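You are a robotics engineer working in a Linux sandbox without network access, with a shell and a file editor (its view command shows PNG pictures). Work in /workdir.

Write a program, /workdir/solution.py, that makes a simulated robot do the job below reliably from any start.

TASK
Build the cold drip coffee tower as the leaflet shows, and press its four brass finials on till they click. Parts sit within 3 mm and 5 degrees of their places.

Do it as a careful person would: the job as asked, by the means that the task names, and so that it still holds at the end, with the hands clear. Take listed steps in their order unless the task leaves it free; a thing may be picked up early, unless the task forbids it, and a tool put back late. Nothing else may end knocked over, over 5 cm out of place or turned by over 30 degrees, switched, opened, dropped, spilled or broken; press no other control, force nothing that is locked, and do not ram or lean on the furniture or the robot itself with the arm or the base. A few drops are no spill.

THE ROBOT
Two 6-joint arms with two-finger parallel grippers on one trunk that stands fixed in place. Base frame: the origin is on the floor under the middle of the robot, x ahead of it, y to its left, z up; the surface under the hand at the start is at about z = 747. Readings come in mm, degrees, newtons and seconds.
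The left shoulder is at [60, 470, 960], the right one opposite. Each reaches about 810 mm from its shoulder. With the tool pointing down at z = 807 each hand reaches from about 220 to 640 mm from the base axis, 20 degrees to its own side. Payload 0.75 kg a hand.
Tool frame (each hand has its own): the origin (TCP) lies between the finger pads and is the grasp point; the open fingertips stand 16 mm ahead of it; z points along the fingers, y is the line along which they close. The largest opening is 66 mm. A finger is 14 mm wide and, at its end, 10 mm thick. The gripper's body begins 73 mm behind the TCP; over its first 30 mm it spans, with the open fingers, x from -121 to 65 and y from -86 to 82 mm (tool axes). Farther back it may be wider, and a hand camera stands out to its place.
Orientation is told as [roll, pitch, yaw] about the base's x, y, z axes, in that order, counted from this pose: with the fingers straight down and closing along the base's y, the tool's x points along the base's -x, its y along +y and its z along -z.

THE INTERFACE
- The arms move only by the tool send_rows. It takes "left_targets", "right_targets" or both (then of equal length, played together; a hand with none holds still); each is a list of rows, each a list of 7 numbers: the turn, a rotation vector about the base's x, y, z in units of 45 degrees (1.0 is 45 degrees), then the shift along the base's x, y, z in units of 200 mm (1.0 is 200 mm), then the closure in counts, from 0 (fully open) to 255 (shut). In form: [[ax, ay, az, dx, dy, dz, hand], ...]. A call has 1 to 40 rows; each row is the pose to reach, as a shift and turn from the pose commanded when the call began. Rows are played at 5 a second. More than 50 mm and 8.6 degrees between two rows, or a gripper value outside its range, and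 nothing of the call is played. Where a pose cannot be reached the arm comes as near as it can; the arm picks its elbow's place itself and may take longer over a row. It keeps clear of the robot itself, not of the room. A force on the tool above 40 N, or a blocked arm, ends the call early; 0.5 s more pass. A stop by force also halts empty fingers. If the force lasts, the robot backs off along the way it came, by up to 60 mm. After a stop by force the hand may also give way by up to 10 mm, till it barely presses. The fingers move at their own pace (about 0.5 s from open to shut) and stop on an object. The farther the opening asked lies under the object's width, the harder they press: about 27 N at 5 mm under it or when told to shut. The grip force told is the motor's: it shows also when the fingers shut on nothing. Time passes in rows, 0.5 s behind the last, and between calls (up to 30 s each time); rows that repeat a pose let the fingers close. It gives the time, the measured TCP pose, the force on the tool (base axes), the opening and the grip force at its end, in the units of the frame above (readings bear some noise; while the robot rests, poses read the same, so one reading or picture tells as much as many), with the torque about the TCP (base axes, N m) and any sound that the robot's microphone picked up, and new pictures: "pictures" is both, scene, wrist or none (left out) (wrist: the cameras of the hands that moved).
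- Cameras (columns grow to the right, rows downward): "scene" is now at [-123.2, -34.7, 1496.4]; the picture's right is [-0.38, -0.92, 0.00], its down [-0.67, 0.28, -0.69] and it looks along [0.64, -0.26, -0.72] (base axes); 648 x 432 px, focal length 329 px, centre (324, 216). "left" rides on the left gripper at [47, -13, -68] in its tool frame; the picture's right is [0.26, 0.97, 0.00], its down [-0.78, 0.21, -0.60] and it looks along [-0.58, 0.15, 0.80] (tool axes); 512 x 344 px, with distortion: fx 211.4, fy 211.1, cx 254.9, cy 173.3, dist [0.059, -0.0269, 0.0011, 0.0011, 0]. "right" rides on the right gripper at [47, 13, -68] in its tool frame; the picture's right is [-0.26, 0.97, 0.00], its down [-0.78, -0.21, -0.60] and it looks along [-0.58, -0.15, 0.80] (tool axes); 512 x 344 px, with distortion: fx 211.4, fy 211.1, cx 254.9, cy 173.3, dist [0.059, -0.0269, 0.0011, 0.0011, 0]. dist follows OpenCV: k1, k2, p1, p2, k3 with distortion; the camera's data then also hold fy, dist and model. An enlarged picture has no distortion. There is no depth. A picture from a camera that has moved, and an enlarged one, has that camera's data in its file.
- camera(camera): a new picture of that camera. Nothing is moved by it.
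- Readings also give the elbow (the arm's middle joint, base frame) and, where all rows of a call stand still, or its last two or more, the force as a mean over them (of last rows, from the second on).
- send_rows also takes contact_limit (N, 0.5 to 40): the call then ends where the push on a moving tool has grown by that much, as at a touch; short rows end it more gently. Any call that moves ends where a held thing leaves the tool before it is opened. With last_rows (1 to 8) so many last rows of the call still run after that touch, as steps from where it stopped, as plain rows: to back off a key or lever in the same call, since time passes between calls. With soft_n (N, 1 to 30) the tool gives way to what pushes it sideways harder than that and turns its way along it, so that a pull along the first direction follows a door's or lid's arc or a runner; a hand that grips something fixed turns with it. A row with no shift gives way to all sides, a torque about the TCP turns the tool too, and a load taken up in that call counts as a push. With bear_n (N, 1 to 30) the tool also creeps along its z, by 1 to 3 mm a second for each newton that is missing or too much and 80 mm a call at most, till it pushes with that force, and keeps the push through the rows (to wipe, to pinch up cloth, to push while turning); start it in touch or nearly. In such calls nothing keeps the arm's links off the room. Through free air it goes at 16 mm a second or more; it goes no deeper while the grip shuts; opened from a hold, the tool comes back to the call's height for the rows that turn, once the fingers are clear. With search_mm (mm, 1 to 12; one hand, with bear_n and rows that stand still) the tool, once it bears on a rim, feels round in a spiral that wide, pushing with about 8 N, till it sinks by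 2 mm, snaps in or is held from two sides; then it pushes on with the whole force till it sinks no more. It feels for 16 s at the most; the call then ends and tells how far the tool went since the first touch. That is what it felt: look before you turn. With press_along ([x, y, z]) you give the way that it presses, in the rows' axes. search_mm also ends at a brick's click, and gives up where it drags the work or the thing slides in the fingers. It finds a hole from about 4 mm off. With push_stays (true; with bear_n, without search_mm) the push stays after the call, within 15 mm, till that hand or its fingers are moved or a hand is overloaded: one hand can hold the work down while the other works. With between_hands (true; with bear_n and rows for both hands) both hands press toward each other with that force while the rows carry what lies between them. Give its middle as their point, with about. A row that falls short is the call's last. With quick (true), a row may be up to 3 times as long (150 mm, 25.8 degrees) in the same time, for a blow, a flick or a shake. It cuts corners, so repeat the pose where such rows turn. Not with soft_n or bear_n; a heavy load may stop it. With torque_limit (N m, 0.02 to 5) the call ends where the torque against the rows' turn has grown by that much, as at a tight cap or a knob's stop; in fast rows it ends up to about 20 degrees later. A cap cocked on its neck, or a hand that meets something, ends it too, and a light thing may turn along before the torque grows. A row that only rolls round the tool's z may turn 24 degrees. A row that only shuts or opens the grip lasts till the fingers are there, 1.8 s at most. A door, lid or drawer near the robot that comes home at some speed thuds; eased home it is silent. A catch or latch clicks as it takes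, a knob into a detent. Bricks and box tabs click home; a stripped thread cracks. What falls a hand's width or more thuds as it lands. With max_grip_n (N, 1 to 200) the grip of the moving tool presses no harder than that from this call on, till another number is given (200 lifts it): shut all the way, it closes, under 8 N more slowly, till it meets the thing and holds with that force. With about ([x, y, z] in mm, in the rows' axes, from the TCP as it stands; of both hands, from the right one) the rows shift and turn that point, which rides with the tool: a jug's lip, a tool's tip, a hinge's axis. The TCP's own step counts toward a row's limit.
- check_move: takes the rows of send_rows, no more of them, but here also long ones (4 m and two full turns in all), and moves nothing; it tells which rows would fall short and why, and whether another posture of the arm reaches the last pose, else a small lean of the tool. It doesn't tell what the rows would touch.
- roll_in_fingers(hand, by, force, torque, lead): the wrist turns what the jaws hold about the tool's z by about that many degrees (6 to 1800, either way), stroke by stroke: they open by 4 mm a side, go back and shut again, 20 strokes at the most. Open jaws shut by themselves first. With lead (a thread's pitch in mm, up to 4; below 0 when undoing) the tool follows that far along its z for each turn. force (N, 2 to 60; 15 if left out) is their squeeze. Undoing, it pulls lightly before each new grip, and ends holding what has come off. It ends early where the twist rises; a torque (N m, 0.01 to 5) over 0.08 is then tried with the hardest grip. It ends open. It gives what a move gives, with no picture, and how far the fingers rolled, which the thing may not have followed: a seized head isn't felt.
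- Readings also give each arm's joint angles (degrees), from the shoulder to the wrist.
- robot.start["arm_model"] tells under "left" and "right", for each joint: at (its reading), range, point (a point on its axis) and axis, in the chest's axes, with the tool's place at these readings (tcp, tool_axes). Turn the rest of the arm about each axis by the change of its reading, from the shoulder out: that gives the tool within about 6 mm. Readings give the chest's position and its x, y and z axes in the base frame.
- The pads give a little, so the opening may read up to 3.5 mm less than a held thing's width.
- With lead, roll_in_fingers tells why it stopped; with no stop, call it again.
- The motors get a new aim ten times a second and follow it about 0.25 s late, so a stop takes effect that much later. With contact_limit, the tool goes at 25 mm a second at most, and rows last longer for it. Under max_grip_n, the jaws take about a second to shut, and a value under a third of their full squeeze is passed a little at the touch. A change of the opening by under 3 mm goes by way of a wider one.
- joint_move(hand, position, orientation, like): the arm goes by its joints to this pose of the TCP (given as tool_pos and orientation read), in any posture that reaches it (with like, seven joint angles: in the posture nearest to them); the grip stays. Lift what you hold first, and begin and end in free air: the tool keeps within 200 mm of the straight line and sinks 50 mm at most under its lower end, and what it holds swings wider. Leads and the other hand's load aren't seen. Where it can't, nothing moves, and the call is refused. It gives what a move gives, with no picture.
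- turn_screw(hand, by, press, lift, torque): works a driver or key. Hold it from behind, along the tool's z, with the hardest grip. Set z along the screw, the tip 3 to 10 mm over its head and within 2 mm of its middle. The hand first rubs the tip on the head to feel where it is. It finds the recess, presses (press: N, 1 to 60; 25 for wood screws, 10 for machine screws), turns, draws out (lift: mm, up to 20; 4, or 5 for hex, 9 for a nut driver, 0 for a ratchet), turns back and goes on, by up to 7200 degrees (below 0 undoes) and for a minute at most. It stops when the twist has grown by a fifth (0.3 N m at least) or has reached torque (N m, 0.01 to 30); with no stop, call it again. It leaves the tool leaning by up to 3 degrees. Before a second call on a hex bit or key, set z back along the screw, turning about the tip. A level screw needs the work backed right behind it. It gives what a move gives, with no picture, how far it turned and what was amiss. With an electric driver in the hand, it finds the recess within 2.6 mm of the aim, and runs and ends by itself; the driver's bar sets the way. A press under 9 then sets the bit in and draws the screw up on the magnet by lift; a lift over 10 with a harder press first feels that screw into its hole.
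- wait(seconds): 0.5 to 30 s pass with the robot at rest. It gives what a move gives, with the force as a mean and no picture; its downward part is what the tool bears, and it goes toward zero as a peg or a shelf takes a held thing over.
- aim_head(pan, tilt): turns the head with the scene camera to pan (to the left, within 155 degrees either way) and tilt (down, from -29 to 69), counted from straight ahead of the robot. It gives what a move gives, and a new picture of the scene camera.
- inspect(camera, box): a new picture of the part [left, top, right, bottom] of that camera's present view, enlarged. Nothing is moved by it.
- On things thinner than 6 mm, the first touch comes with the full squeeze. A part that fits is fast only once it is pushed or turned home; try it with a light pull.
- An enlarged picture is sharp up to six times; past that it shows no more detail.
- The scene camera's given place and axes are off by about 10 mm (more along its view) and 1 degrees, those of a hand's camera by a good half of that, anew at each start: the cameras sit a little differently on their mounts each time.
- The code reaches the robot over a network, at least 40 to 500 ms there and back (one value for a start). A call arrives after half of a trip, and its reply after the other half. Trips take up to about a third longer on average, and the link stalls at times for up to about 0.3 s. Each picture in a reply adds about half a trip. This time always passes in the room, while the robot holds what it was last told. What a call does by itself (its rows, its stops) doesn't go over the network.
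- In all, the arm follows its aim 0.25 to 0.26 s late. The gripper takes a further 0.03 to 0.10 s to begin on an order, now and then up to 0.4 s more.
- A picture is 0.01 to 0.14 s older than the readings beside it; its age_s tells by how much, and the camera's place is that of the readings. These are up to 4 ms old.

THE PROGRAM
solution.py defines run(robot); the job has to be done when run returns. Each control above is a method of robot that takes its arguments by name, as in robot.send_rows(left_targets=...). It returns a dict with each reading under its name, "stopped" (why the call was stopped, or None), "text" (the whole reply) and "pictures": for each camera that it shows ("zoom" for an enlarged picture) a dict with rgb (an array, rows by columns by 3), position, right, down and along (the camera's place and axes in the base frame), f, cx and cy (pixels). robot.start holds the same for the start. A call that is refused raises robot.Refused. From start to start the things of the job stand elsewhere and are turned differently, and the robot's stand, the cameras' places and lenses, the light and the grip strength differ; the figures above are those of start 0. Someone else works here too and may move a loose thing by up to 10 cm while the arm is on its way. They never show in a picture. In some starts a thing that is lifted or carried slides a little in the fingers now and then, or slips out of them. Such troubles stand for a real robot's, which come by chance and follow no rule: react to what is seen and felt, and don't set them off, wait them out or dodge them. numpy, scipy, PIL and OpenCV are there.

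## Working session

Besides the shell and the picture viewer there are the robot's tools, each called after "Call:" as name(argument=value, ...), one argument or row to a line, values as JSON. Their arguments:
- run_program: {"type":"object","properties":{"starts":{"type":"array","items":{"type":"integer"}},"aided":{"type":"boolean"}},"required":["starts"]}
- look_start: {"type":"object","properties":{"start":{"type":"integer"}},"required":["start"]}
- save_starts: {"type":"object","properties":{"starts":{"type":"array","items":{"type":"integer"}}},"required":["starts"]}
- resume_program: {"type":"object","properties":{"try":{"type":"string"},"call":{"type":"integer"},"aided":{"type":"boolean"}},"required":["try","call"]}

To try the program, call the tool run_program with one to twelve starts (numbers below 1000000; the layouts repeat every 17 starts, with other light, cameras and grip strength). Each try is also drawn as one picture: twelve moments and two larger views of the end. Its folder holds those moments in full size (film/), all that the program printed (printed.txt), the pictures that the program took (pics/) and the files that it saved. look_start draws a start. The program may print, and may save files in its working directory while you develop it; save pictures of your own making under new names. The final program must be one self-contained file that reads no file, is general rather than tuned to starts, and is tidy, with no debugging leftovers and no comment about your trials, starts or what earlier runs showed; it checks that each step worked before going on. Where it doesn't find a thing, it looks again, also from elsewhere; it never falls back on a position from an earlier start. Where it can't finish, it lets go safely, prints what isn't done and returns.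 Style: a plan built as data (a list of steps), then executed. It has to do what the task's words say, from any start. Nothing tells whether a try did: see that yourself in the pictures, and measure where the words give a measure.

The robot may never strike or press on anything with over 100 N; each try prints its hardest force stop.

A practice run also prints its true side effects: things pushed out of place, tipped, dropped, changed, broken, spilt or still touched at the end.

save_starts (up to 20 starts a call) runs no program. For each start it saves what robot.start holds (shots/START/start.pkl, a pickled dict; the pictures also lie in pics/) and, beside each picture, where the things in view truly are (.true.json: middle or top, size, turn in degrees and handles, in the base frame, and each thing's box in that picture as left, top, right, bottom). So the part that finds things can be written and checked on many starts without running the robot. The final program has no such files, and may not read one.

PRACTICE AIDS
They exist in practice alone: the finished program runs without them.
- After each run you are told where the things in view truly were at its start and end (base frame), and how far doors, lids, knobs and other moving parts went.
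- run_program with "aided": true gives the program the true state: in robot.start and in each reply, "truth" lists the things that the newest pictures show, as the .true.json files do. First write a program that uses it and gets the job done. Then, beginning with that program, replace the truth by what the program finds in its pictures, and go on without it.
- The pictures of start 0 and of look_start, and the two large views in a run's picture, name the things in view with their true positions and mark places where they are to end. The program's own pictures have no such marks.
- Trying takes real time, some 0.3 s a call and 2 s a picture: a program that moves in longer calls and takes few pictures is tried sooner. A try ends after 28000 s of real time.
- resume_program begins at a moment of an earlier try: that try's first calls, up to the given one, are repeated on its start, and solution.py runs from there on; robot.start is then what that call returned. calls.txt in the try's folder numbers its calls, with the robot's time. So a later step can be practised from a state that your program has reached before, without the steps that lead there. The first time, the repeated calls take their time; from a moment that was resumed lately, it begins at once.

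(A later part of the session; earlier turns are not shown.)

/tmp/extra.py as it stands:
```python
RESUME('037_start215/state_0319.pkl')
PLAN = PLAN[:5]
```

Call:
run_program(
  starts=[224,225,226,227,228,229,230,231,232,233,236,237],
)

```text
start 224: the program ran to its end; ended at 1578 s after 910 calls; force stops 0; side effects: none; picture: runs/039_start224/film.png
truly, at the start (base frame, mm): tower base middle [430.0, -30.0, 765.0], turned -90.0 degrees; long pillar middle [743.0, -104.0, 823.0], turned -94.0 degrees; short pillar middle [692.0, -101.0, 799.0], turned -94.0 degrees; long pillar middle [740.0, -154.0, 823.0], turned -94.0 degrees; short pillar middle [688.0, -151.0, 799.0], turned -94.0 degrees; long pillar middle [737.0, -204.0, 823.0], turned -94.0 degrees; short pillar middle [685.0, -201.0, 799.0], turned -94.0 degrees; long pillar middle [734.0, -254.0, 823.0], turned -94.0 degrees; short pillar middle [682.0, -250.0, 799.0], turned -94.0 degrees; square wooden plate middle [373.0, 247.0, 766.0], turned -98.0 degrees; square wooden plate middle [532.0, 226.0, 766.0], turned -98.0 degrees; small glass carafe middle [350.0, -341.0, 779.0], turned -127.0 degrees; coffee chamber middle [302.0, 24.0, 784.0], turned -117.0 degrees; white filter middle [487.0, 105.0, 770.0], turned -2.0 degrees; blue water jar middle [511.0, -306.0, 819.0], turned -72.0 degrees; wooden jar lid middle [383.0, -174.0, 760.0], turned -93.0 degrees
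truly, at the end (base frame, mm): tower base middle [430.0, -30.0, 765.0], turned -90.0 degrees; long pillar middle [382.0, -78.0, 833.0], turned -69.0 degrees; short pillar middle [382.0, -78.0, 925.0], turned -142.0 degrees; short pillar middle [479.0, -78.0, 925.0], turned -81.0 degrees; long pillar middle [382.0, 18.0, 833.0], turned -119.0 degrees; short pillar middle [382.0, 18.0, 925.0], turned -61.0 degrees; long pillar middle [478.0, 18.0, 833.0], turned -69.0 degrees; short pillar middle [479.0, 18.0, 925.0], turned -60.0 degrees; square wooden plate middle [430.0, -30.0, 954.0], turned -180.0 degrees; square wooden plate middle [430.0, -29.0, 878.0], turned -180.0 degrees; small glass carafe middle [431.0, -30.0, 799.0], turned -97.0 degrees; coffee chamber middle [431.0, -30.0, 876.0], turned -97.0 degrees; white filter middle [430.0, -30.0, 884.0], turned -1.0 degrees; blue water jar middle [430.0, -30.0, 973.0], turned -41.0 degrees; wooden jar lid middle [431.0, -30.0, 1025.0], turned -66.0 degrees; drip needle middle [430.0, -30.0, 1001.0], turned -21.0 degrees
Setback: joint_move was refused: it found no way there; nothing moved.
Setback: joint_move was refused: it found no way there; nothing moved.
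The tower is built.
calls 908 t 1578.3 cpu 369 MB 183

start 225: the program ran to its end; ended at 1654 s after 785 calls; force stops 0; side effects: none; picture: runs/039_start225/film.png
truly, at the start (base frame, mm): tower base middle [488.0, 68.0, 765.0], turned -146.0 degrees; long pillar middle [664.0, -86.0, 823.0], turned -90.0 degrees; short pillar middle [612.0, -86.0, 799.0], turned -90.0 degrees; long pillar middle [664.0, -136.0, 823.0], turned -90.0 degrees; short pillar middle [612.0, -136.0, 799.0], turned -90.0 degrees; long pillar middle [664.0, -186.0, 823.0], turned -90.0 degrees; short pillar middle [612.0, -186.0, 799.0], turned -90.0 degrees; long pillar middle [664.0, -236.0, 823.0], turned -90.0 degrees; short pillar middle [612.0, -236.0, 799.0], turned -90.0 degrees; square wooden plate middle [367.0, 279.0, 766.0], turned -97.0 degrees; square wooden plate middle [526.0, 260.0, 766.0], turned -97.0 degrees; small glass carafe middle [353.0, -375.0, 779.0], turned -70.0 degrees; coffee chamber middle [611.0, -332.0, 784.0], turned 135.0 degrees; white filter middle [536.0, -102.0, 770.0], turned 108.0 degrees; blue water jar middle [417.0, -235.0, 819.0], turned -86.0 degrees; wooden jar lid middle [316.0, -86.0, 760.0], turned -27.0 degrees
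truly, at the end (base frame, mm): tower base middle [488.0, 68.0, 765.0], turned -146.0 degrees; long pillar middle [501.0, 135.0, 833.0], turned -45.0 degrees; short pillar middle [476.0, 2.0, 926.0], turned -85.0 degrees; long pillar middle [476.0, 2.0, 833.0], turned -76.0 degrees; short pillar middle [422.0, 81.0, 926.0], turned -67.0 degrees; long pillar middle [422.0, 80.0, 833.0], turned -67.0 degrees; short pillar middle [501.0, 135.0, 926.0], turned -58.0 degrees; square wooden plate middle [488.0, 68.0, 878.0], turned -145.0 degrees; square wooden plate middle [489.0, 68.0, 954.0], turned -145.0 degrees; small glass carafe middle [489.0, 69.0, 799.0], turned -96.0 degrees; coffee chamber middle [488.0, 68.0, 876.0], turned 109.0 degrees; blue water jar middle [417.0, -235.0, 819.0], turned -86.0 degrees; wooden jar lid middle [316.0, -86.0, 760.0], turned -27.0 degrees; drip needle middle [423.0, -297.0, 805.0], turned -86.0 degrees; brass finial middle [542.0, 377.0, 757.0], turned 95.0 degrees; brass finial middle [555.0, 56.0, 970.0], turned 57.0 degrees
Setback: the filter lies badly in the fingers.
Setback: the filter lies badly in the fingers.
Setback: the filter lies badly in the fingers.
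Setback: the filter lies badly in the fingers.
Setback: the left arm was stopped: stopped in row 5 (left hand): the held thing left the tool; the commanded pose is now the measured one.
The finial has slipped out.
Setback: the left arm was stopped: stopped in row 11 (left hand): the held thing left the tool; the commanded pose is now the measured one.
The finial has slipped out.
 family), family, area)[:3]:
                           ~~~~~~~^^^^^^^^^^^^^^^^^^^^^^^^^^^^^^^^^^^^^^^^^^^^^^^^
  File "solution.py", line 2162, in guesses
    L(f'  guesses [{sight.view.n}]', sight.view.camera, ' '.join(f'{f.merit:.2f}{_tell(f.pose)}' for f in r[:5]), f'(cpu {time.process_time():.0f})'); return r
                    ^^^^^^^^^^^^
AttributeError: 'View' object has no attribute 'n'

calls 785 t 1651.6 cpu 372 MB 203

start 226: the program ran to its end; ended at 1724 s after 898 calls; force stops 0; side effects: none; picture: runs/039_start226/film.png
truly, at the start (base frame, mm): tower base middle [424.0, 62.0, 765.0], turned 36.0 degrees; long pillar middle [635.0, -50.0, 823.0], turned -85.0 degrees; short pillar middle [583.0, -55.0, 799.0], turned -85.0 degrees; long pillar middle [639.0, -100.0, 823.0], turned -85.0 degrees; short pillar middle [588.0, -105.0, 799.0], turned -85.0 degrees; long pillar middle [644.0, -150.0, 823.0], turned -85.0 degrees; short pillar middle [592.0, -154.0, 799.0], turned -85.0 degrees; long pillar middle [649.0, -200.0, 823.0], turned -85.0 degrees; short pillar middle [597.0, -204.0, 799.0], turned -85.0 degrees; square wooden plate middle [408.0, 306.0, 766.0], turned -89.0 degrees; square wooden plate middle [568.0, 310.0, 766.0], turned -89.0 degrees; small glass carafe middle [311.0, -323.0, 779.0], turned 59.0 degrees; coffee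 chamber middle [555.0, -319.0, 784.0], turned -176.0 degrees; white filter middle [347.0, -242.0, 770.0], turned -97.0 degrees; blue water jar middle [444.0, -206.0, 819.0], turned -95.0 degrees; wooden jar lid middle [316.0, -139.0, 760.0], turned -97.0 degrees
truly, at the end (base frame, mm): tower base middle [424.0, 62.0, 765.0], turned 36.0 degrees; long pillar middle [413.0, -4.0, 833.0], turned -85.0 degrees; short pillar middle [414.0, -4.0, 925.0], turned -64.0 degrees; long pillar middle [357.0, 73.0, 833.0], turned -64.0 degrees; short pillar middle [357.0, 74.0, 925.0], turned -64.0 degrees; long pillar middle [434.0, 129.0, 833.0], turned -53.0 degrees; short pillar middle [434.0, 129.0, 925.0], turned -123.0 degrees; square wooden plate middle [424.0, 62.0, 954.0], turned -144.0 degrees; square wooden plate middle [424.0, 62.0, 878.0], turned -144.0 degrees; small glass carafe middle [424.0, 62.0, 799.0], turned 146.0 degrees; coffee chamber middle [424.0, 63.0, 876.0], turned -133.0 degrees; blue water jar middle [423.0, 63.0, 973.0], turned -3.0 degrees; wooden jar lid middle [424.0, 63.0, 1025.0], turned -66.0 degrees; drip needle middle [425.0, 63.0, 1001.0], turned -75.0 degrees; brass finial middle [414.0, -4.0, 969.0], turned 163.0 degrees; brass finial middle [434.0, 129.0, 969.0], turned -75.0 degrees
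Setback: the right arm was stopped: stopped in row 11 (right hand): the held thing left the tool; the commanded pose is now the measured one.
The chamber has slipped out.
Setback: the finial is not where it was.
The tower is built.
calls 898 t 1723.7 cpu 404 MB 183

start 227: the program ran to its end; ended at 1880 s after 979 calls; force stops 0; side effects: none; picture: runs/039_start227/film.png
truly, at the start (base frame, mm): tower base middle [459.0, 74.0, 765.0], turned -180.0 degrees; long pillar middle [657.0, -126.0, 823.0], turned -84.0 degrees; short pillar middle [605.0, -132.0, 799.0], turned -84.0 degrees; long pillar middle [662.0, -176.0, 823.0], turned -84.0 degrees; short pillar middle [611.0, -182.0, 799.0], turned -84.0 degrees; long pillar middle [668.0, -226.0, 823.0], turned -84.0 degrees; short pillar middle [616.0, -232.0, 799.0], turned -84.0 degrees; long pillar middle [674.0, -276.0, 823.0], turned -84.0 degrees; short pillar middle [622.0, -281.0, 799.0], turned -84.0 degrees; square wooden plate middle [440.0, 244.0, 766.0], turned -92.0 degrees; square wooden plate middle [600.0, 239.0, 766.0], turned -92.0 degrees; small glass carafe middle [400.0, -289.0, 779.0], turned 25.0 degrees; coffee chamber middle [305.0, -197.0, 784.0], turned 58.0 degrees; white filter middle [461.0, -404.0, 770.0], turned -95.0 degrees; blue water jar middle [509.0, -276.0, 819.0], turned -92.0 degrees; wooden jar lid middle [384.0, -441.0, 760.0], turned -4.0 degrees
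truly, at the end (base frame, mm): tower base middle [459.0, 74.0, 765.0], turned -180.0 degrees; long pillar middle [411.0, 26.0, 833.0], turned -60.0 degrees; short pillar middle [411.0, 122.0, 925.0], turned 9.0 degrees; short pillar middle [411.0, 26.0, 925.0], turned -29.0 degrees; long pillar middle [411.0, 122.0, 833.0], turned -42.0 degrees; short pillar middle [507.0, 26.0, 925.0], turned -131.0 degrees; square wooden plate middle [459.0, 75.0, 954.0], turned -90.0 degrees; square wooden plate middle [459.0, 73.0, 878.0], turned -90.0 degrees; small glass carafe middle [459.0, 74.0, 799.0], turned 64.0 degrees; coffee chamber middle [460.0, 73.0, 876.0], turned 81.0 degrees; white filter middle [459.0, 71.0, 884.0], turned -54.0 degrees; blue water jar middle [459.0, 73.0, 973.0], turned 0.0 degrees; wooden jar lid middle [460.0, 73.0, 1025.0], turned 44.0 degrees; drip needle middle [460.0, 73.0, 1001.0], turned -58.0 degrees; brass finial middle [411.0, 122.0, 971.0], turned 64.0 degrees; brass finial middle [507.0, 26.0, 969.0], turned -180.0 degrees
Setback: the finial won't go in.
The tower is built.
calls 979 t 1879.7 cpu 400 MB 183

start 228: the program ran to its end; ended at 50 s after 16 calls; force stops 0; side effects: none; picture: runs/039_start228/film.png
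truly, at the start (base frame, mm): tower base middle [431.0, -8.0, 765.0], turned 76.0 degrees; long pillar middle [635.0, -195.0, 823.0], turned -90.0 degrees; short pillar middle [583.0, -195.0, 799.0], turned -90.0 degrees; long pillar middle [635.0, -245.0, 823.0], turned -90.0 degrees; short pillar middle [583.0, -245.0, 799.0], turned -90.0 degrees; long pillar middle [635.0, -295.0, 823.0], turned -90.0 degrees; short pillar middle [583.0, -295.0, 799.0], turned -90.0 degrees; long pillar middle [635.0, -345.0, 823.0], turned -90.0 degrees; short pillar middle [583.0, -345.0, 799.0], turned -90.0 degrees; square wooden plate middle [408.0, 184.0, 766.0], turned -87.0 degrees; square wooden plate middle [568.0, 192.0, 766.0], turned -87.0 degrees; small glass carafe middle [380.0, -236.0, 779.0], turned 120.0 degrees; coffee chamber middle [465.0, -416.0, 784.0], turned 12.0 degrees; white filter middle [625.0, -64.0, 770.0], turned -2.0 degrees; blue water jar middle [505.0, -296.0, 819.0], turned -90.0 degrees; wooden jar lid middle [590.0, 15.0, 760.0], turned 91.0 degrees
truly, at the end (base frame, mm): tower base middle [431.0, -8.0, 765.0], turned 76.0 degrees; long pillar middle [635.0, -195.0, 823.0], turned -90.0 degrees; short pillar middle [583.0, -195.0, 799.0], turned -90.0 degrees; long pillar middle [635.0, -245.0, 823.0], turned -90.0 degrees; short pillar middle [583.0, -245.0, 799.0], turned -90.0 degrees; long pillar middle [635.0, -295.0, 823.0], turned -90.0 degrees; short pillar middle [583.0, -295.0, 799.0], turned -90.0 degrees; long pillar middle [635.0, -345.0, 823.0], turned -90.0 degrees; short pillar middle [583.0, -345.0, 799.0], turned -90.0 degrees; square wooden plate middle [408.0, 184.0, 766.0], turned -87.0 degrees; square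 wooden plate middle [568.0, 192.0, 766.0], turned -87.0 degrees; small glass carafe middle [380.0, -236.0, 779.0], turned 120.0 degrees; coffee chamber middle [465.0, -416.0, 784.0], turned 12.0 degrees; white filter middle [625.0, -64.0, 770.0], turned -2.0 degrees; blue water jar middle [505.0, -296.0, 819.0], turned -90.0 degrees; wooden jar lid middle [590.0, 15.0, 760.0], turned 91.0 degrees
 line 2021, in prepare
    learn_arms(world)
    ~~~~~~~~~~^^^^^^^
  File "solution.py", line 1407, in learn_arms
    world.calibrate(hand)
    ~~~~~~~~~~~~~~~^^^^^^
  File "solution.py", line 1049, in calibrate
    outline = view.outlines(frame, [Placed(fingers(opening), hand.pose())], [0], 10)[0]
              ~~~~~~~~~~~~~~~~~~~~~~~~~~~~~~~~~~~~~~~~~~~~~~~~~~~~~~~~~~~~~~~~~~~~~~^^^
KeyError: 0

calls 16 t 50.1 cpu 81 MB 183

start 229: the program ran to its end; ended at 1531 s after 865 calls; force stops 0; side effects: none; picture: runs/039_start229/film.png
truly, at the start (base frame, mm): tower base middle [444.0, 68.0, 765.0], turned -166.0 degrees; long pillar middle [646.0, -176.0, 823.0], turned -89.0 degrees; short pillar middle [594.0, -177.0, 799.0], turned -89.0 degrees; long pillar middle [647.0, -226.0, 823.0], turned -89.0 degrees; short pillar middle [595.0, -227.0, 799.0], turned -89.0 degrees; long pillar middle [648.0, -276.0, 823.0], turned -89.0 degrees; short pillar middle [596.0, -277.0, 799.0], turned -89.0 degrees; long pillar middle [649.0, -326.0, 823.0], turned -89.0 degrees; short pillar middle [597.0, -327.0, 799.0], turned -89.0 degrees; square wooden plate middle [452.0, 250.0, 766.0], turned -91.0 degrees; square wooden plate middle [612.0, 246.0, 766.0], turned -91.0 degrees; small glass carafe middle [390.0, -196.0, 779.0], turned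 -57.0 degrees; coffee chamber middle [638.0, -59.0, 784.0], turned 135.0 degrees; white filter middle [400.0, -85.0, 770.0], turned 111.0 degrees; blue water jar middle [503.0, -198.0, 819.0], turned -91.0 degrees; wooden jar lid middle [430.0, -421.0, 760.0], turned 19.0 degrees
truly, at the end (base frame, mm): tower base middle [444.0, 68.0, 765.0], turned -166.0 degrees; long pillar middle [479.0, 127.0, 833.0], turned -26.0 degrees; short pillar middle [410.0, 10.0, 925.0], turned -117.0 degrees; long pillar middle [409.0, 10.0, 833.0], turned -56.0 degrees; short pillar middle [387.0, 103.0, 925.0], turned -126.0 degrees; long pillar middle [386.0, 103.0, 833.0], turned -45.0 degrees; short pillar middle [503.0, 33.0, 925.0], turned -116.0 degrees; short pillar middle [479.0, 127.0, 925.0], turned -115.0 degrees; square wooden plate middle [444.0, 69.0, 878.0], turned -76.0 degrees; square wooden plate middle [445.0, 69.0, 954.0], turned -76.0 degrees; small glass carafe middle [445.0, 69.0, 799.0], turned 27.0 degrees; coffee chamber middle [444.0, 69.0, 876.0], turned 150.0 degrees; white filter middle [443.0, 70.0, 884.0], turned 157.0 degrees; blue water jar middle [444.0, 68.0, 973.0], turned 3.0 degrees; wooden jar lid middle [445.0, 68.0, 1025.0], turned 74.0 degrees; drip needle middle [445.0, 68.0, 1001.0], turned -57.0 degrees
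The tower is built.
calls 865 t 1531.4 cpu 374 MB 183

start 230: the program ran to its end; ended at 1564 s after 817 calls; force stops 0; side effects: none; picture: runs/039_start230/film.png
truly, at the start (base frame, mm): tower base middle [432.0, 20.0, 765.0], turned -92.0 degrees; long pillar middle [588.0, -140.0, 823.0], turned -69.0 degrees; short pillar middle [539.0, -158.0, 799.0], turned -69.0 degrees; long pillar middle [606.0, -186.0, 823.0], turned -69.0 degrees; short pillar middle [557.0, -205.0, 799.0], turned -69.0 degrees; long pillar middle [623.0, -233.0, 823.0], turned -69.0 degrees; short pillar middle [575.0, -252.0, 799.0], turned -69.0 degrees; long pillar middle [641.0, -280.0, 823.0], turned -69.0 degrees; short pillar middle [592.0, -298.0, 799.0], turned -69.0 degrees; square wooden plate middle [438.0, 208.0, 766.0], turned -89.0 degrees; square wooden plate middle [598.0, 210.0, 766.0], turned -89.0 degrees; small glass carafe middle [392.0, -364.0, 779.0], turned 25.0 degrees; coffee chamber middle [559.0, -20.0, 784.0], turned -15.0 degrees; white filter middle [343.0, -180.0, 770.0], turned -147.0 degrees; blue water jar middle [451.0, -221.0, 819.0], turned -88.0 degrees; wooden jar lid middle [297.0, 157.0, 760.0], turned 43.0 degrees
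truly, at the end (base frame, mm): tower base middle [432.0, 20.0, 765.0], turned -92.0 degrees; long pillar middle [385.0, 70.0, 833.0], turned -11.0 degrees; short pillar middle [383.0, -27.0, 925.0], turned -81.0 degrees; short pillar middle [385.0, 70.0, 925.0], turned -90.0 degrees; long pillar middle [383.0, -26.0, 833.0], turned -32.0 degrees; square wooden plate middle [432.0, 21.0, 954.0], turned -91.0 degrees; square wooden plate middle [432.0, 20.0, 878.0], turned -92.0 degrees; small glass carafe middle [432.0, 21.0, 799.0], turned 93.0 degrees; coffee chamber middle [432.0, 20.0, 876.0], turned -65.0 degrees; white filter middle [431.0, 20.0, 884.0], turned -127.0 degrees; blue water jar middle [432.0, 21.0, 973.0], turned -52.0 degrees; wooden jar lid middle [433.0, 21.0, 1025.0], turned 108.0 degrees; drip needle middle [433.0, 21.0, 1001.0], turned -60.0 degrees; brass finial middle [479.0, -29.0, 969.0], turned -42.0 degrees; brass finial middle [383.0, -27.0, 969.0], turned -118.0 degrees; brass finial middle [385.0, 70.0, 969.0], turned -64.0 degrees
The tower is built.
calls 817 t 1563.4 cpu 380 MB 183

start 231: the program ran to its end; ended at 1466 s after 836 calls; force stops 0; side effects: none; picture: runs/039_start231/film.png
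truly, at the start (base frame, mm): tower base middle [444.0, -13.0, 765.0], turned 0.0 degrees; long pillar middle [708.0, -103.0, 823.0], turned -124.0 degrees; short pillar middle [665.0, -74.0, 799.0], turned -124.0 degrees; long pillar middle [680.0, -144.0, 823.0], turned -124.0 degrees; short pillar middle [637.0, -115.0, 799.0], turned -124.0 degrees; long pillar middle [652.0, -186.0, 823.0], turned -124.0 degrees; short pillar middle [609.0, -157.0, 799.0], turned -124.0 degrees; long pillar middle [624.0, -227.0, 823.0], turned -124.0 degrees; short pillar middle [581.0, -198.0, 799.0], turned -124.0 degrees; square wooden plate middle [393.0, 227.0, 766.0], turned -91.0 degrees; square wooden plate middle [553.0, 224.0, 766.0], turned -91.0 degrees; small glass carafe middle [327.0, -254.0, 779.0], turned -11.0 degrees; coffee chamber middle [531.0, -371.0, 784.0], turned 122.0 degrees; white filter middle [400.0, -395.0, 770.0], turned -45.0 degrees; blue water jar middle [453.0, -238.0, 819.0], turned -87.0 degrees; wooden jar lid middle [325.0, -138.0, 760.0], turned 92.0 degrees
truly, at the end (base frame, mm): tower base middle [444.0, -13.0, 765.0], turned 0.0 degrees; long pillar middle [397.0, -62.0, 833.0], turned -168.0 degrees; short pillar middle [397.0, -62.0, 925.0], turned -121.0 degrees; short pillar middle [493.0, -61.0, 925.0], turned -121.0 degrees; long pillar middle [396.0, 34.0, 833.0], turned -89.0 degrees; short pillar middle [396.0, 34.0, 925.0], turned -89.0 degrees; long pillar middle [492.0, 35.0, 833.0], turned -100.0 degrees; short pillar middle [493.0, 35.0, 925.0], turned -70.0 degrees; square wooden plate middle [445.0, -13.0, 954.0], turned -179.0 degrees; square wooden plate middle [444.0, -14.0, 878.0], turned -180.0 degrees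; small glass carafe middle [444.0, -13.0, 799.0], turned 49.0 degrees; coffee chamber middle [445.0, -13.0, 876.0], turned 152.0 degrees; white filter middle [444.0, -13.0, 884.0], turned 25.0 degrees; blue water jar middle [446.0, -12.0, 973.0], turned -53.0 degrees; wooden jar lid middle [446.0, -12.0, 1025.0], turned 161.0 degrees; drip needle middle [446.0, -12.0, 1001.0], turned -80.0 degrees
Setback: the finial is not where it was.
The tower is built.
calls 836 t 1465.6 cpu 384 MB 183

start 232: the program ran to its end; ended at 1737 s after 903 calls; force stops 0; side effects: none; picture: runs/039_start232/film.png
truly, at the start (base frame, mm): tower base middle [474.0, 4.0, 765.0], turned -105.0 degrees; long pillar middle [606.0, -140.0, 823.0], turned -90.0 degrees; short pillar middle [554.0, -140.0, 799.0], turned -90.0 degrees; long pillar middle [606.0, -190.0, 823.0], turned -90.0 degrees; short pillar middle [554.0, -190.0, 799.0], turned -90.0 degrees; long pillar middle [606.0, -240.0, 823.0], turned -90.0 degrees; short pillar middle [554.0, -240.0, 799.0], turned -90.0 degrees; long pillar middle [606.0, -290.0, 823.0], turned -90.0 degrees; short pillar middle [554.0, -290.0, 799.0], turned -90.0 degrees; square wooden plate middle [394.0, 259.0, 766.0], turned -103.0 degrees; square wooden plate middle [550.0, 223.0, 766.0], turned -103.0 degrees; small glass carafe middle [421.0, -426.0, 779.0], turned 6.0 degrees; coffee chamber middle [700.0, -171.0, 784.0], turned -93.0 degrees; white filter middle [335.0, -115.0, 770.0], turned -124.0 degrees; blue water jar middle [460.0, -246.0, 819.0], turned -91.0 degrees; wooden jar lid middle [655.0, -387.0, 760.0], turned -10.0 degrees
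truly, at the end (base frame, mm): tower base middle [474.0, 4.0, 765.0], turned -105.0 degrees; long pillar middle [416.0, -30.0, 833.0], turned -65.0 degrees; short pillar middle [509.0, -54.0, 925.0], turned -135.0 degrees; long pillar middle [509.0, -54.0, 833.0], turned -84.0 degrees; short pillar middle [416.0, -30.0, 925.0], turned -35.0 degrees; long pillar middle [440.0, 63.0, 833.0], turned -67.0 degrees; short pillar middle [440.0, 63.0, 925.0], turned -125.0 degrees; short pillar middle [534.0, 39.0, 925.0], turned -136.0 degrees; square wooden plate middle [475.0, 5.0, 954.0], turned -15.0 degrees; square wooden plate middle [474.0, 4.0, 878.0], turned -105.0 degrees; small glass carafe middle [475.0, 5.0, 799.0], turned 11.0 degrees; coffee chamber middle [474.0, 4.0, 876.0], turned -68.0 degrees; white filter middle [474.0, 4.0, 884.0], turned -169.0 degrees; blue water jar middle [475.0, 5.0, 973.0], turned -86.0 degrees; wooden jar lid middle [475.0, 6.0, 1025.0], turned 46.0 degrees; drip needle middle [475.0, 6.0, 1001.0], turned -65.0 degrees
Setback: the filter is not where it was.
The tower is built.
calls 903 t 1736.6 cpu 401 MB 183

start 233: the program ran to its end; ended at 2083 s after 1043 calls; force stops 10, the hardest at 46 N; side effects: none; picture: runs/039_start233/film.png
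truly, at the start (base frame, mm): tower base middle [423.0, 17.0, 765.0], turned 1.0 degrees; long pillar middle [670.0, -167.0, 823.0], turned -110.0 degrees; short pillar middle [621.0, -149.0, 799.0], turned -110.0 degrees; long pillar middle [653.0, -214.0, 823.0], turned -110.0 degrees; short pillar middle [604.0, -196.0, 799.0], turned -110.0 degrees; long pillar middle [636.0, -261.0, 823.0], turned -110.0 degrees; short pillar middle [587.0, -243.0, 799.0], turned -110.0 degrees; long pillar middle [619.0, -308.0, 823.0], turned -110.0 degrees; short pillar middle [570.0, -290.0, 799.0], turned -110.0 degrees; square wooden plate middle [432.0, 245.0, 766.0], turned -104.0 degrees; square wooden plate middle [588.0, 205.0, 766.0], turned -104.0 degrees; small glass carafe middle [349.0, -298.0, 779.0], turned 59.0 degrees; coffee chamber middle [556.0, 61.0, 784.0], turned 117.0 degrees; white filter middle [563.0, -28.0, 770.0], turned 117.0 degrees; blue water jar middle [460.0, -296.0, 819.0], turned -86.0 degrees; wooden jar lid middle [410.0, -428.0, 760.0], turned 178.0 degrees
truly, at the end (base frame, mm): tower base middle [423.0, 17.0, 765.0], turned 1.0 degrees; long pillar middle [376.0, -32.0, 833.0], turned -105.0 degrees; short pillar middle [374.0, 64.0, 925.0], turned -79.0 degrees; short pillar middle [470.0, 66.0, 925.0], turned -39.0 degrees; long pillar middle [374.0, 64.0, 833.0], turned -61.0 degrees; short pillar middle [376.0, -32.0, 925.0], turned -110.0 degrees; square wooden plate middle [423.0, 17.0, 878.0], turned -179.0 degrees; square wooden plate middle [423.0, 17.0, 954.0], turned -89.0 degrees; small glass carafe middle [423.0, 17.0, 799.0], turned 130.0 degrees; coffee chamber middle [423.0, 16.0, 876.0], turned 142.0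 degrees; white filter middle [424.0, 15.0, 884.0], turned 78.0 degrees; blue water jar middle [460.0, -296.0, 819.0], turned -86.0 degrees; wooden jar lid middle [410.0, -428.0, 760.0], turned 178.0 degrees; drip needle middle [466.0, -358.0, 805.0], turned -86.0 degrees; brass finial middle [284.0, 311.0, 757.0], turned -4.0 degrees; brass finial middle [691.0, 228.0, 756.0], turned -38.0 degrees
Setback: the plate won't go in.
Setback: the chamber is not where it was.
Setback: the left arm was stopped: stopped in row 18 (left hand): the held thing left the tool; the commanded pose is now the measured one.
The finial has slipped out.
Setback: the left arm was stopped: stopped in row 3 (left hand): the force on the tool passed its limit at 44 N (the readings are from after the stop); the commanded pose is now the measured one.
Setback: the left arm was stopped: stopped in row 4 (left hand): the force on the tool passed its limit at 40 N (the readings are from after the stop); the commanded pose is now the measured one.
Setback: the left arm was stopped: stopped in row 4 (left hand): the force on the tool passed its limit at 46 N (the readings are from after the stop); the commanded pose is now the measured one.
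Setback: the finial is not where it was.
Setback: the left arm was stopped: stopped in row 4 (left hand): the force on the tool passed its limit at 40 N (the readings are from after the stop); the commanded pose is now the measured one.
Setback: the left arm was stopped: stopped in row 3 (left hand): the force on the tool passed its limit at 46 N (the readings are from after the stop); the commanded pose is now the measured one.
Setback: the left arm was stopped: stopped in row 4 (left hand): the force on the tool passed its limit at 40 N (the readings are from after the stop); the commanded pose is now the measured one.
Setback: the left arm was stopped: stopped in row 3 (left hand): the force on the tool passed its limit at 44 N (the readings are from after the stop); the commanded pose is now the measured one.
Setback: the left arm was stopped: stopped in row 3 (left hand): the force on the tool passed its limit at 41 N (the readings are from after the stop); the commanded pose is now the measured one.
Setback: the left arm was stopped: stopped in row 3 (left hand): the force on the tool passed its limit at 42 N (the readings are from after the stop); the commanded pose is now the measured one.
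Giving up, as there were too many setbacks. Not done: finials, water jar, lid, needle.
calls 1043 t 2083.2 cpu 471 MB 183

start 236: the program ran to its end; ended at 1786 s after 872 calls; force stops 0; side effects: none; picture: runs/039_start236/film.png
truly, at the start (base frame, mm): tower base middle [474.0, -47.0, 765.0], turned 71.0 degrees; long pillar middle [597.0, -230.0, 823.0], turned -83.0 degrees; short pillar middle [545.0, -236.0, 799.0], turned -83.0 degrees; long pillar middle [603.0, -280.0, 823.0], turned -83.0 degrees; short pillar middle [551.0, -286.0, 799.0], turned -83.0 degrees; long pillar middle [608.0, -330.0, 823.0], turned -83.0 degrees; short pillar middle [557.0, -336.0, 799.0], turned -83.0 degrees; long pillar middle [614.0, -379.0, 823.0], turned -83.0 degrees; short pillar middle [563.0, -385.0, 799.0], turned -83.0 degrees; square wooden plate middle [396.0, 142.0, 766.0], turned -92.0 degrees; square wooden plate middle [556.0, 137.0, 766.0], turned -92.0 degrees; small glass carafe middle [567.0, -496.0, 779.0], turned 151.0 degrees; coffee chamber middle [692.0, -203.0, 784.0], turned 110.0 degrees; white filter middle [323.0, -385.0, 770.0], turned 77.0 degrees; blue water jar middle [405.0, -315.0, 819.0], turned -96.0 degrees; wooden jar lid middle [297.0, -39.0, 760.0], turned -12.0 degrees
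truly, at the end (base frame, mm): tower base middle [474.0, -47.0, 765.0], turned 71.0 degrees; long pillar middle [413.0, -77.0, 833.0], turned -63.0 degrees; short pillar middle [414.0, -77.0, 925.0], turned -59.0 degrees; long pillar middle [504.0, -108.0, 833.0], turned -88.0 degrees; short pillar middle [504.0, -108.0, 925.0], turned -83.0 degrees; long pillar middle [444.0, 14.0, 833.0], turned -69.0 degrees; short pillar middle [444.0, 13.0, 925.0], turned -70.0 degrees; square wooden plate middle [474.0, -47.0, 954.0], turned -109.0 degrees; square wooden plate middle [475.0, -47.0, 878.0], turned -109.0 degrees; small glass carafe middle [475.0, -46.0, 799.0], turned -156.0 degrees; coffee chamber middle [474.0, -47.0, 876.0], turned 135.0 degrees; white filter middle [473.0, -47.0, 884.0], turned 139.0 degrees; blue water jar middle [473.0, -47.0, 973.0], turned -47.0 degrees; wooden jar lid middle [474.0, -47.0, 1025.0], turned 53.0 degrees; drip needle middle [474.0, -47.0, 1001.0], turned -78.0 degrees; brass finial middle [414.0, -77.0, 969.0], turned 124.0 degrees
The tower is built.
calls 872 t 1785.7 cpu 384 MB 183

start 237: the program ran to its end; ended at 1742 s after 861 calls; force stops 0; side effects: none; picture: runs/039_start237/film.png
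truly, at the start (base frame, mm): tower base middle [538.0, 1.0, 765.0], turned -99.0 degrees; long pillar middle [674.0, -136.0, 823.0], turned -93.0 degrees; short pillar middle [622.0, -133.0, 799.0], turned -93.0 degrees; long pillar middle [672.0, -186.0, 823.0], turned -93.0 degrees; short pillar middle [620.0, -183.0, 799.0], turned -93.0 degrees; long pillar middle [669.0, -236.0, 823.0], turned -93.0 degrees; short pillar middle [617.0, -233.0, 799.0], turned -93.0 degrees; long pillar middle [667.0, -286.0, 823.0], turned -93.0 degrees; short pillar middle [615.0, -283.0, 799.0], turned -93.0 degrees; square wooden plate middle [386.0, 236.0, 766.0], turned -98.0 degrees; square wooden plate middle [544.0, 212.0, 766.0], turned -98.0 degrees; small glass carafe middle [298.0, -372.0, 779.0], turned -91.0 degrees; coffee chamber middle [567.0, -367.0, 784.0], turned 79.0 degrees; white filter middle [467.0, -384.0, 770.0], turned 156.0 degrees; blue water jar middle [386.0, -251.0, 819.0], turned -89.0 degrees; wooden jar lid middle [344.0, -64.0, 760.0], turned -81.0 degrees
truly, at the end (base frame, mm): tower base middle [538.0, 1.0, 765.0], turned -99.0 degrees; long pillar middle [483.0, -39.0, 833.0], turned -91.0 degrees; short pillar middle [484.0, -39.0, 925.0], turned -99.0 degrees; short pillar middle [498.0, 56.0, 925.0], turned -49.0 degrees; long pillar middle [498.0, 55.0, 833.0], turned -58.0 degrees; square wooden plate middle [538.0, 1.0, 954.0], turned -9.0 degrees; square wooden plate middle [538.0, 1.0, 878.0], turned -99.0 degrees; small glass carafe middle [539.0, 1.0, 799.0], turned -11.0 degrees; coffee chamber middle [537.0, 0.0, 876.0], turned 179.0 degrees; white filter middle [538.0, 1.0, 884.0], turned 116.0 degrees; blue water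 jar middle [537.0, 1.0, 973.0], turned -17.0 degrees; wooden jar lid middle [538.0, 1.0, 1025.0], turned -131.0 degrees; drip needle middle [538.0, 2.0, 1001.0], turned -77.0 degrees; brass finial middle [578.0, -54.0, 969.0], turned 177.0 degrees; brass finial middle [593.0, 41.0, 969.0], turned -175.0 degrees; brass finial middle [484.0, -39.0, 969.0], turned -92.0 degrees
The tower is built.
calls 861 t 1742.1 cpu 362 MB 183
```

```bash
cd /workdir; for r in runs/039_start*; do echo -n "$(basename $r):$(grep -c "snap" $r/log.txt) "; done; echo; cut -c1-220 runs/039_start228/log.txt | head -32; ls runs/039_start228/pics | grep png | tr '\n' ' '; cat /tmp/mp.py
```

```text
039_start224:4 039_start225:1 039_start226:4 039_start227:4 039_start228:0 039_start229:4 039_start230:4 039_start231:4 039_start232:4 039_start233:2 039_start236:4 039_start237:4 
#1 t3 send l x13 p[ 348.9   63.1 1021.2] F[-8.4 12.3 -5.3] g66.2 0.1  
#2 t6 join l x0 p[ 232.9  497.6 1032.8] F[ 5.3 -0.2  3.9] g66.2 0.0  
#3 t7 send r x4 p[ 396.3 -330.4 1081.9] F[-0.3  0.5 -5.6] g65.9 0.0  
#4 t9 join r x0 p[ 232.9 -498.2 1032.5] F[ 6.7 -0.6  3.6] g65.9 0.0  
#5 t10 aim_  
  search scene 0.84[454.   2.] 0.14[479.  94.] 0.11[361.  25.] 0.10[ 554. -235.] 0.09[458. -62.]
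  search scene 0.74[ 521. -285.] 0.14[ 576. -265.] 0.14[ 472. -271.] 0.09[ 739. -337.] 0.08[ 581. -222.]
  search scene 0.64[509. 198.] 0.31[349. 192.] 0.28[670. 206.] 0.13[301. 489.] 0.12[576. 201.]
  search scene 0.81[ 625. -262.] 0.51[ 626. -213.] 0.48[ 626. -313.] 0.28[ 627. -163.] 0.24[ 625. -362.]
  search scene 0.86[ 398. -228.] 0.24[ 491. -415.] 0.08[707. -74.] 0.08[706.  32.] 0.08[758. 232.]
  search scene 0.72[ 480. -408.] 0.19[ 388. -224.] 0.12[ 518. -376.] 0.08[ 655. -309.] 0.08[ 658. -212.]
  search scene 0.72[608.  22.] 0.25[471. 243.] 0.19[632. 249.] 0.19[475. 146.] 0.18[535. 246.]
  search scene 0.89[647. -57.] 0.19[341. 148.] 0.17[494. 156.] 0.15[515. 174.] 0.11[509. 239.]
  search scene 0.79[396. 359.] 0.75[671.  53.] 0.74[646. 350.] 0.73[598. 309.] 0.58[ 681. -559.]
  search scene 0.69[726. 108.] 0.31[728. 165.] 0.28[726. 216.] 0.27[726.  46.] 0.27[725. -29.]
#10 t44 send l x15 p[257.9 232.5 953.1] F[0.4 1.3 5.3] g66.2 0.0  
#11 t46 send l x3 p[257.5 232.5 952.7] F[ 0.8 -0.1  4.3] g7.9 0.0  
#13 t48 send l x3 p[256.6 232.  952.1] F[-2.2 -0.6  3.8] g33.6 0.0  
#15 t50 send l x3 p[256.7 231.9 952.2] F[-0.3  1.9  0.3] g65.8 0.2  
Traceback (most recent call last):
  File "solution.py", line 2171, in run
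    try: _run(robot)
         ~~~~^^^^^^^
  File "solution.py", line 2032, in run
    prepare(world)
    ~~~~~~~^^^^^^^
  File "solution.py", line 2021, in prepare
    learn_arms(world)
    ~~~~~~~~~~^^^^^^^
  File "solution.py", line 1407, in learn_arms
    world.calibrate(hand)
    ~~~~~~~~~~~~~~~^^^^^^
000_left.png 000_right.png 000_scene.png 006_scene.png 007_zoom.png 008_zoom.png 009_zoom.png 010_zoom.png 014_left.png 016_left.png 019_left.png import sys,glob,cv2,numpy as np
d=sys.argv[1]; W=int(sys.argv[2]); ims=[]
for n in sys.argv[3:]:
    f=(glob.glob(f'/workdir/runs/{d}/film/{n[1:]}_*') if n[0]=='f' else glob.glob(f'/workdir/runs/{d}/pics/{int(n):03d}_*.png'))[0]
    im=cv2.resize(cv2.imread(f),(W,W*2//3),interpolation=cv2.INTER_AREA); cv2.putText(im,f.split('/')[-1][:-4],(4,16),0,.55,(0,255,255),2); ims.append(im)
c=max(1,1320//W)
while len(ims)%c: ims.append(ims[0]*0)
cv2.imwrite('/workdir/pics/ov.jpg',np.vstack([np.hstack(ims[i:i+c]) for i in range(0,len(ims),c)]),[1,90])
```

```bash
cd /workdir; ls; wc -l src/*; cat build.sh; cat res.sh
```

```text
__pycache__
build.sh
dbg.py
dev.py
drop.py
exp
mont.py
ov.py
pics
res.sh
runs
shots
solution.py
src
src_026
src_030
src_035
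src_036
src_037
src_039
start0
sub.py
    85 src/10_maths.py
   197 src/20_shapes.py
   139 src/30_view.py
    56 src/35_arm.py
   148 src/40_belief.py
    94 src/45_find.py
   197 src/50_hand.py
   140 src/60_world.py
    81 src/65_survey.py
   205 src/70_planner.py
   119 src/75_looking.py
   126 src/77_again.py
   317 src/80_steps.py
   138 src/90_plan.py
  2042 total
#!/bin/bash
# build.sh [extra files]: dev build; build.sh final: clean build
cd /workdir
if [ "$1" = final ]; then cat src/[0-9]*.py > solution.py; else cat src/[0-9]*.py dbg.py "$@" > solution.py; fi
python3 -m py_compile solution.py && wc -l solution.py
#!/bin/bash
# res.sh RUN NNNN [number of plan steps to keep]
cd /workdir; printf "RESUME('$1/state_$2.pkl')\nPLAN = PLAN[:${3:-99}]\n" > /tmp/extra.py; ./build.sh /tmp/extra.py
```

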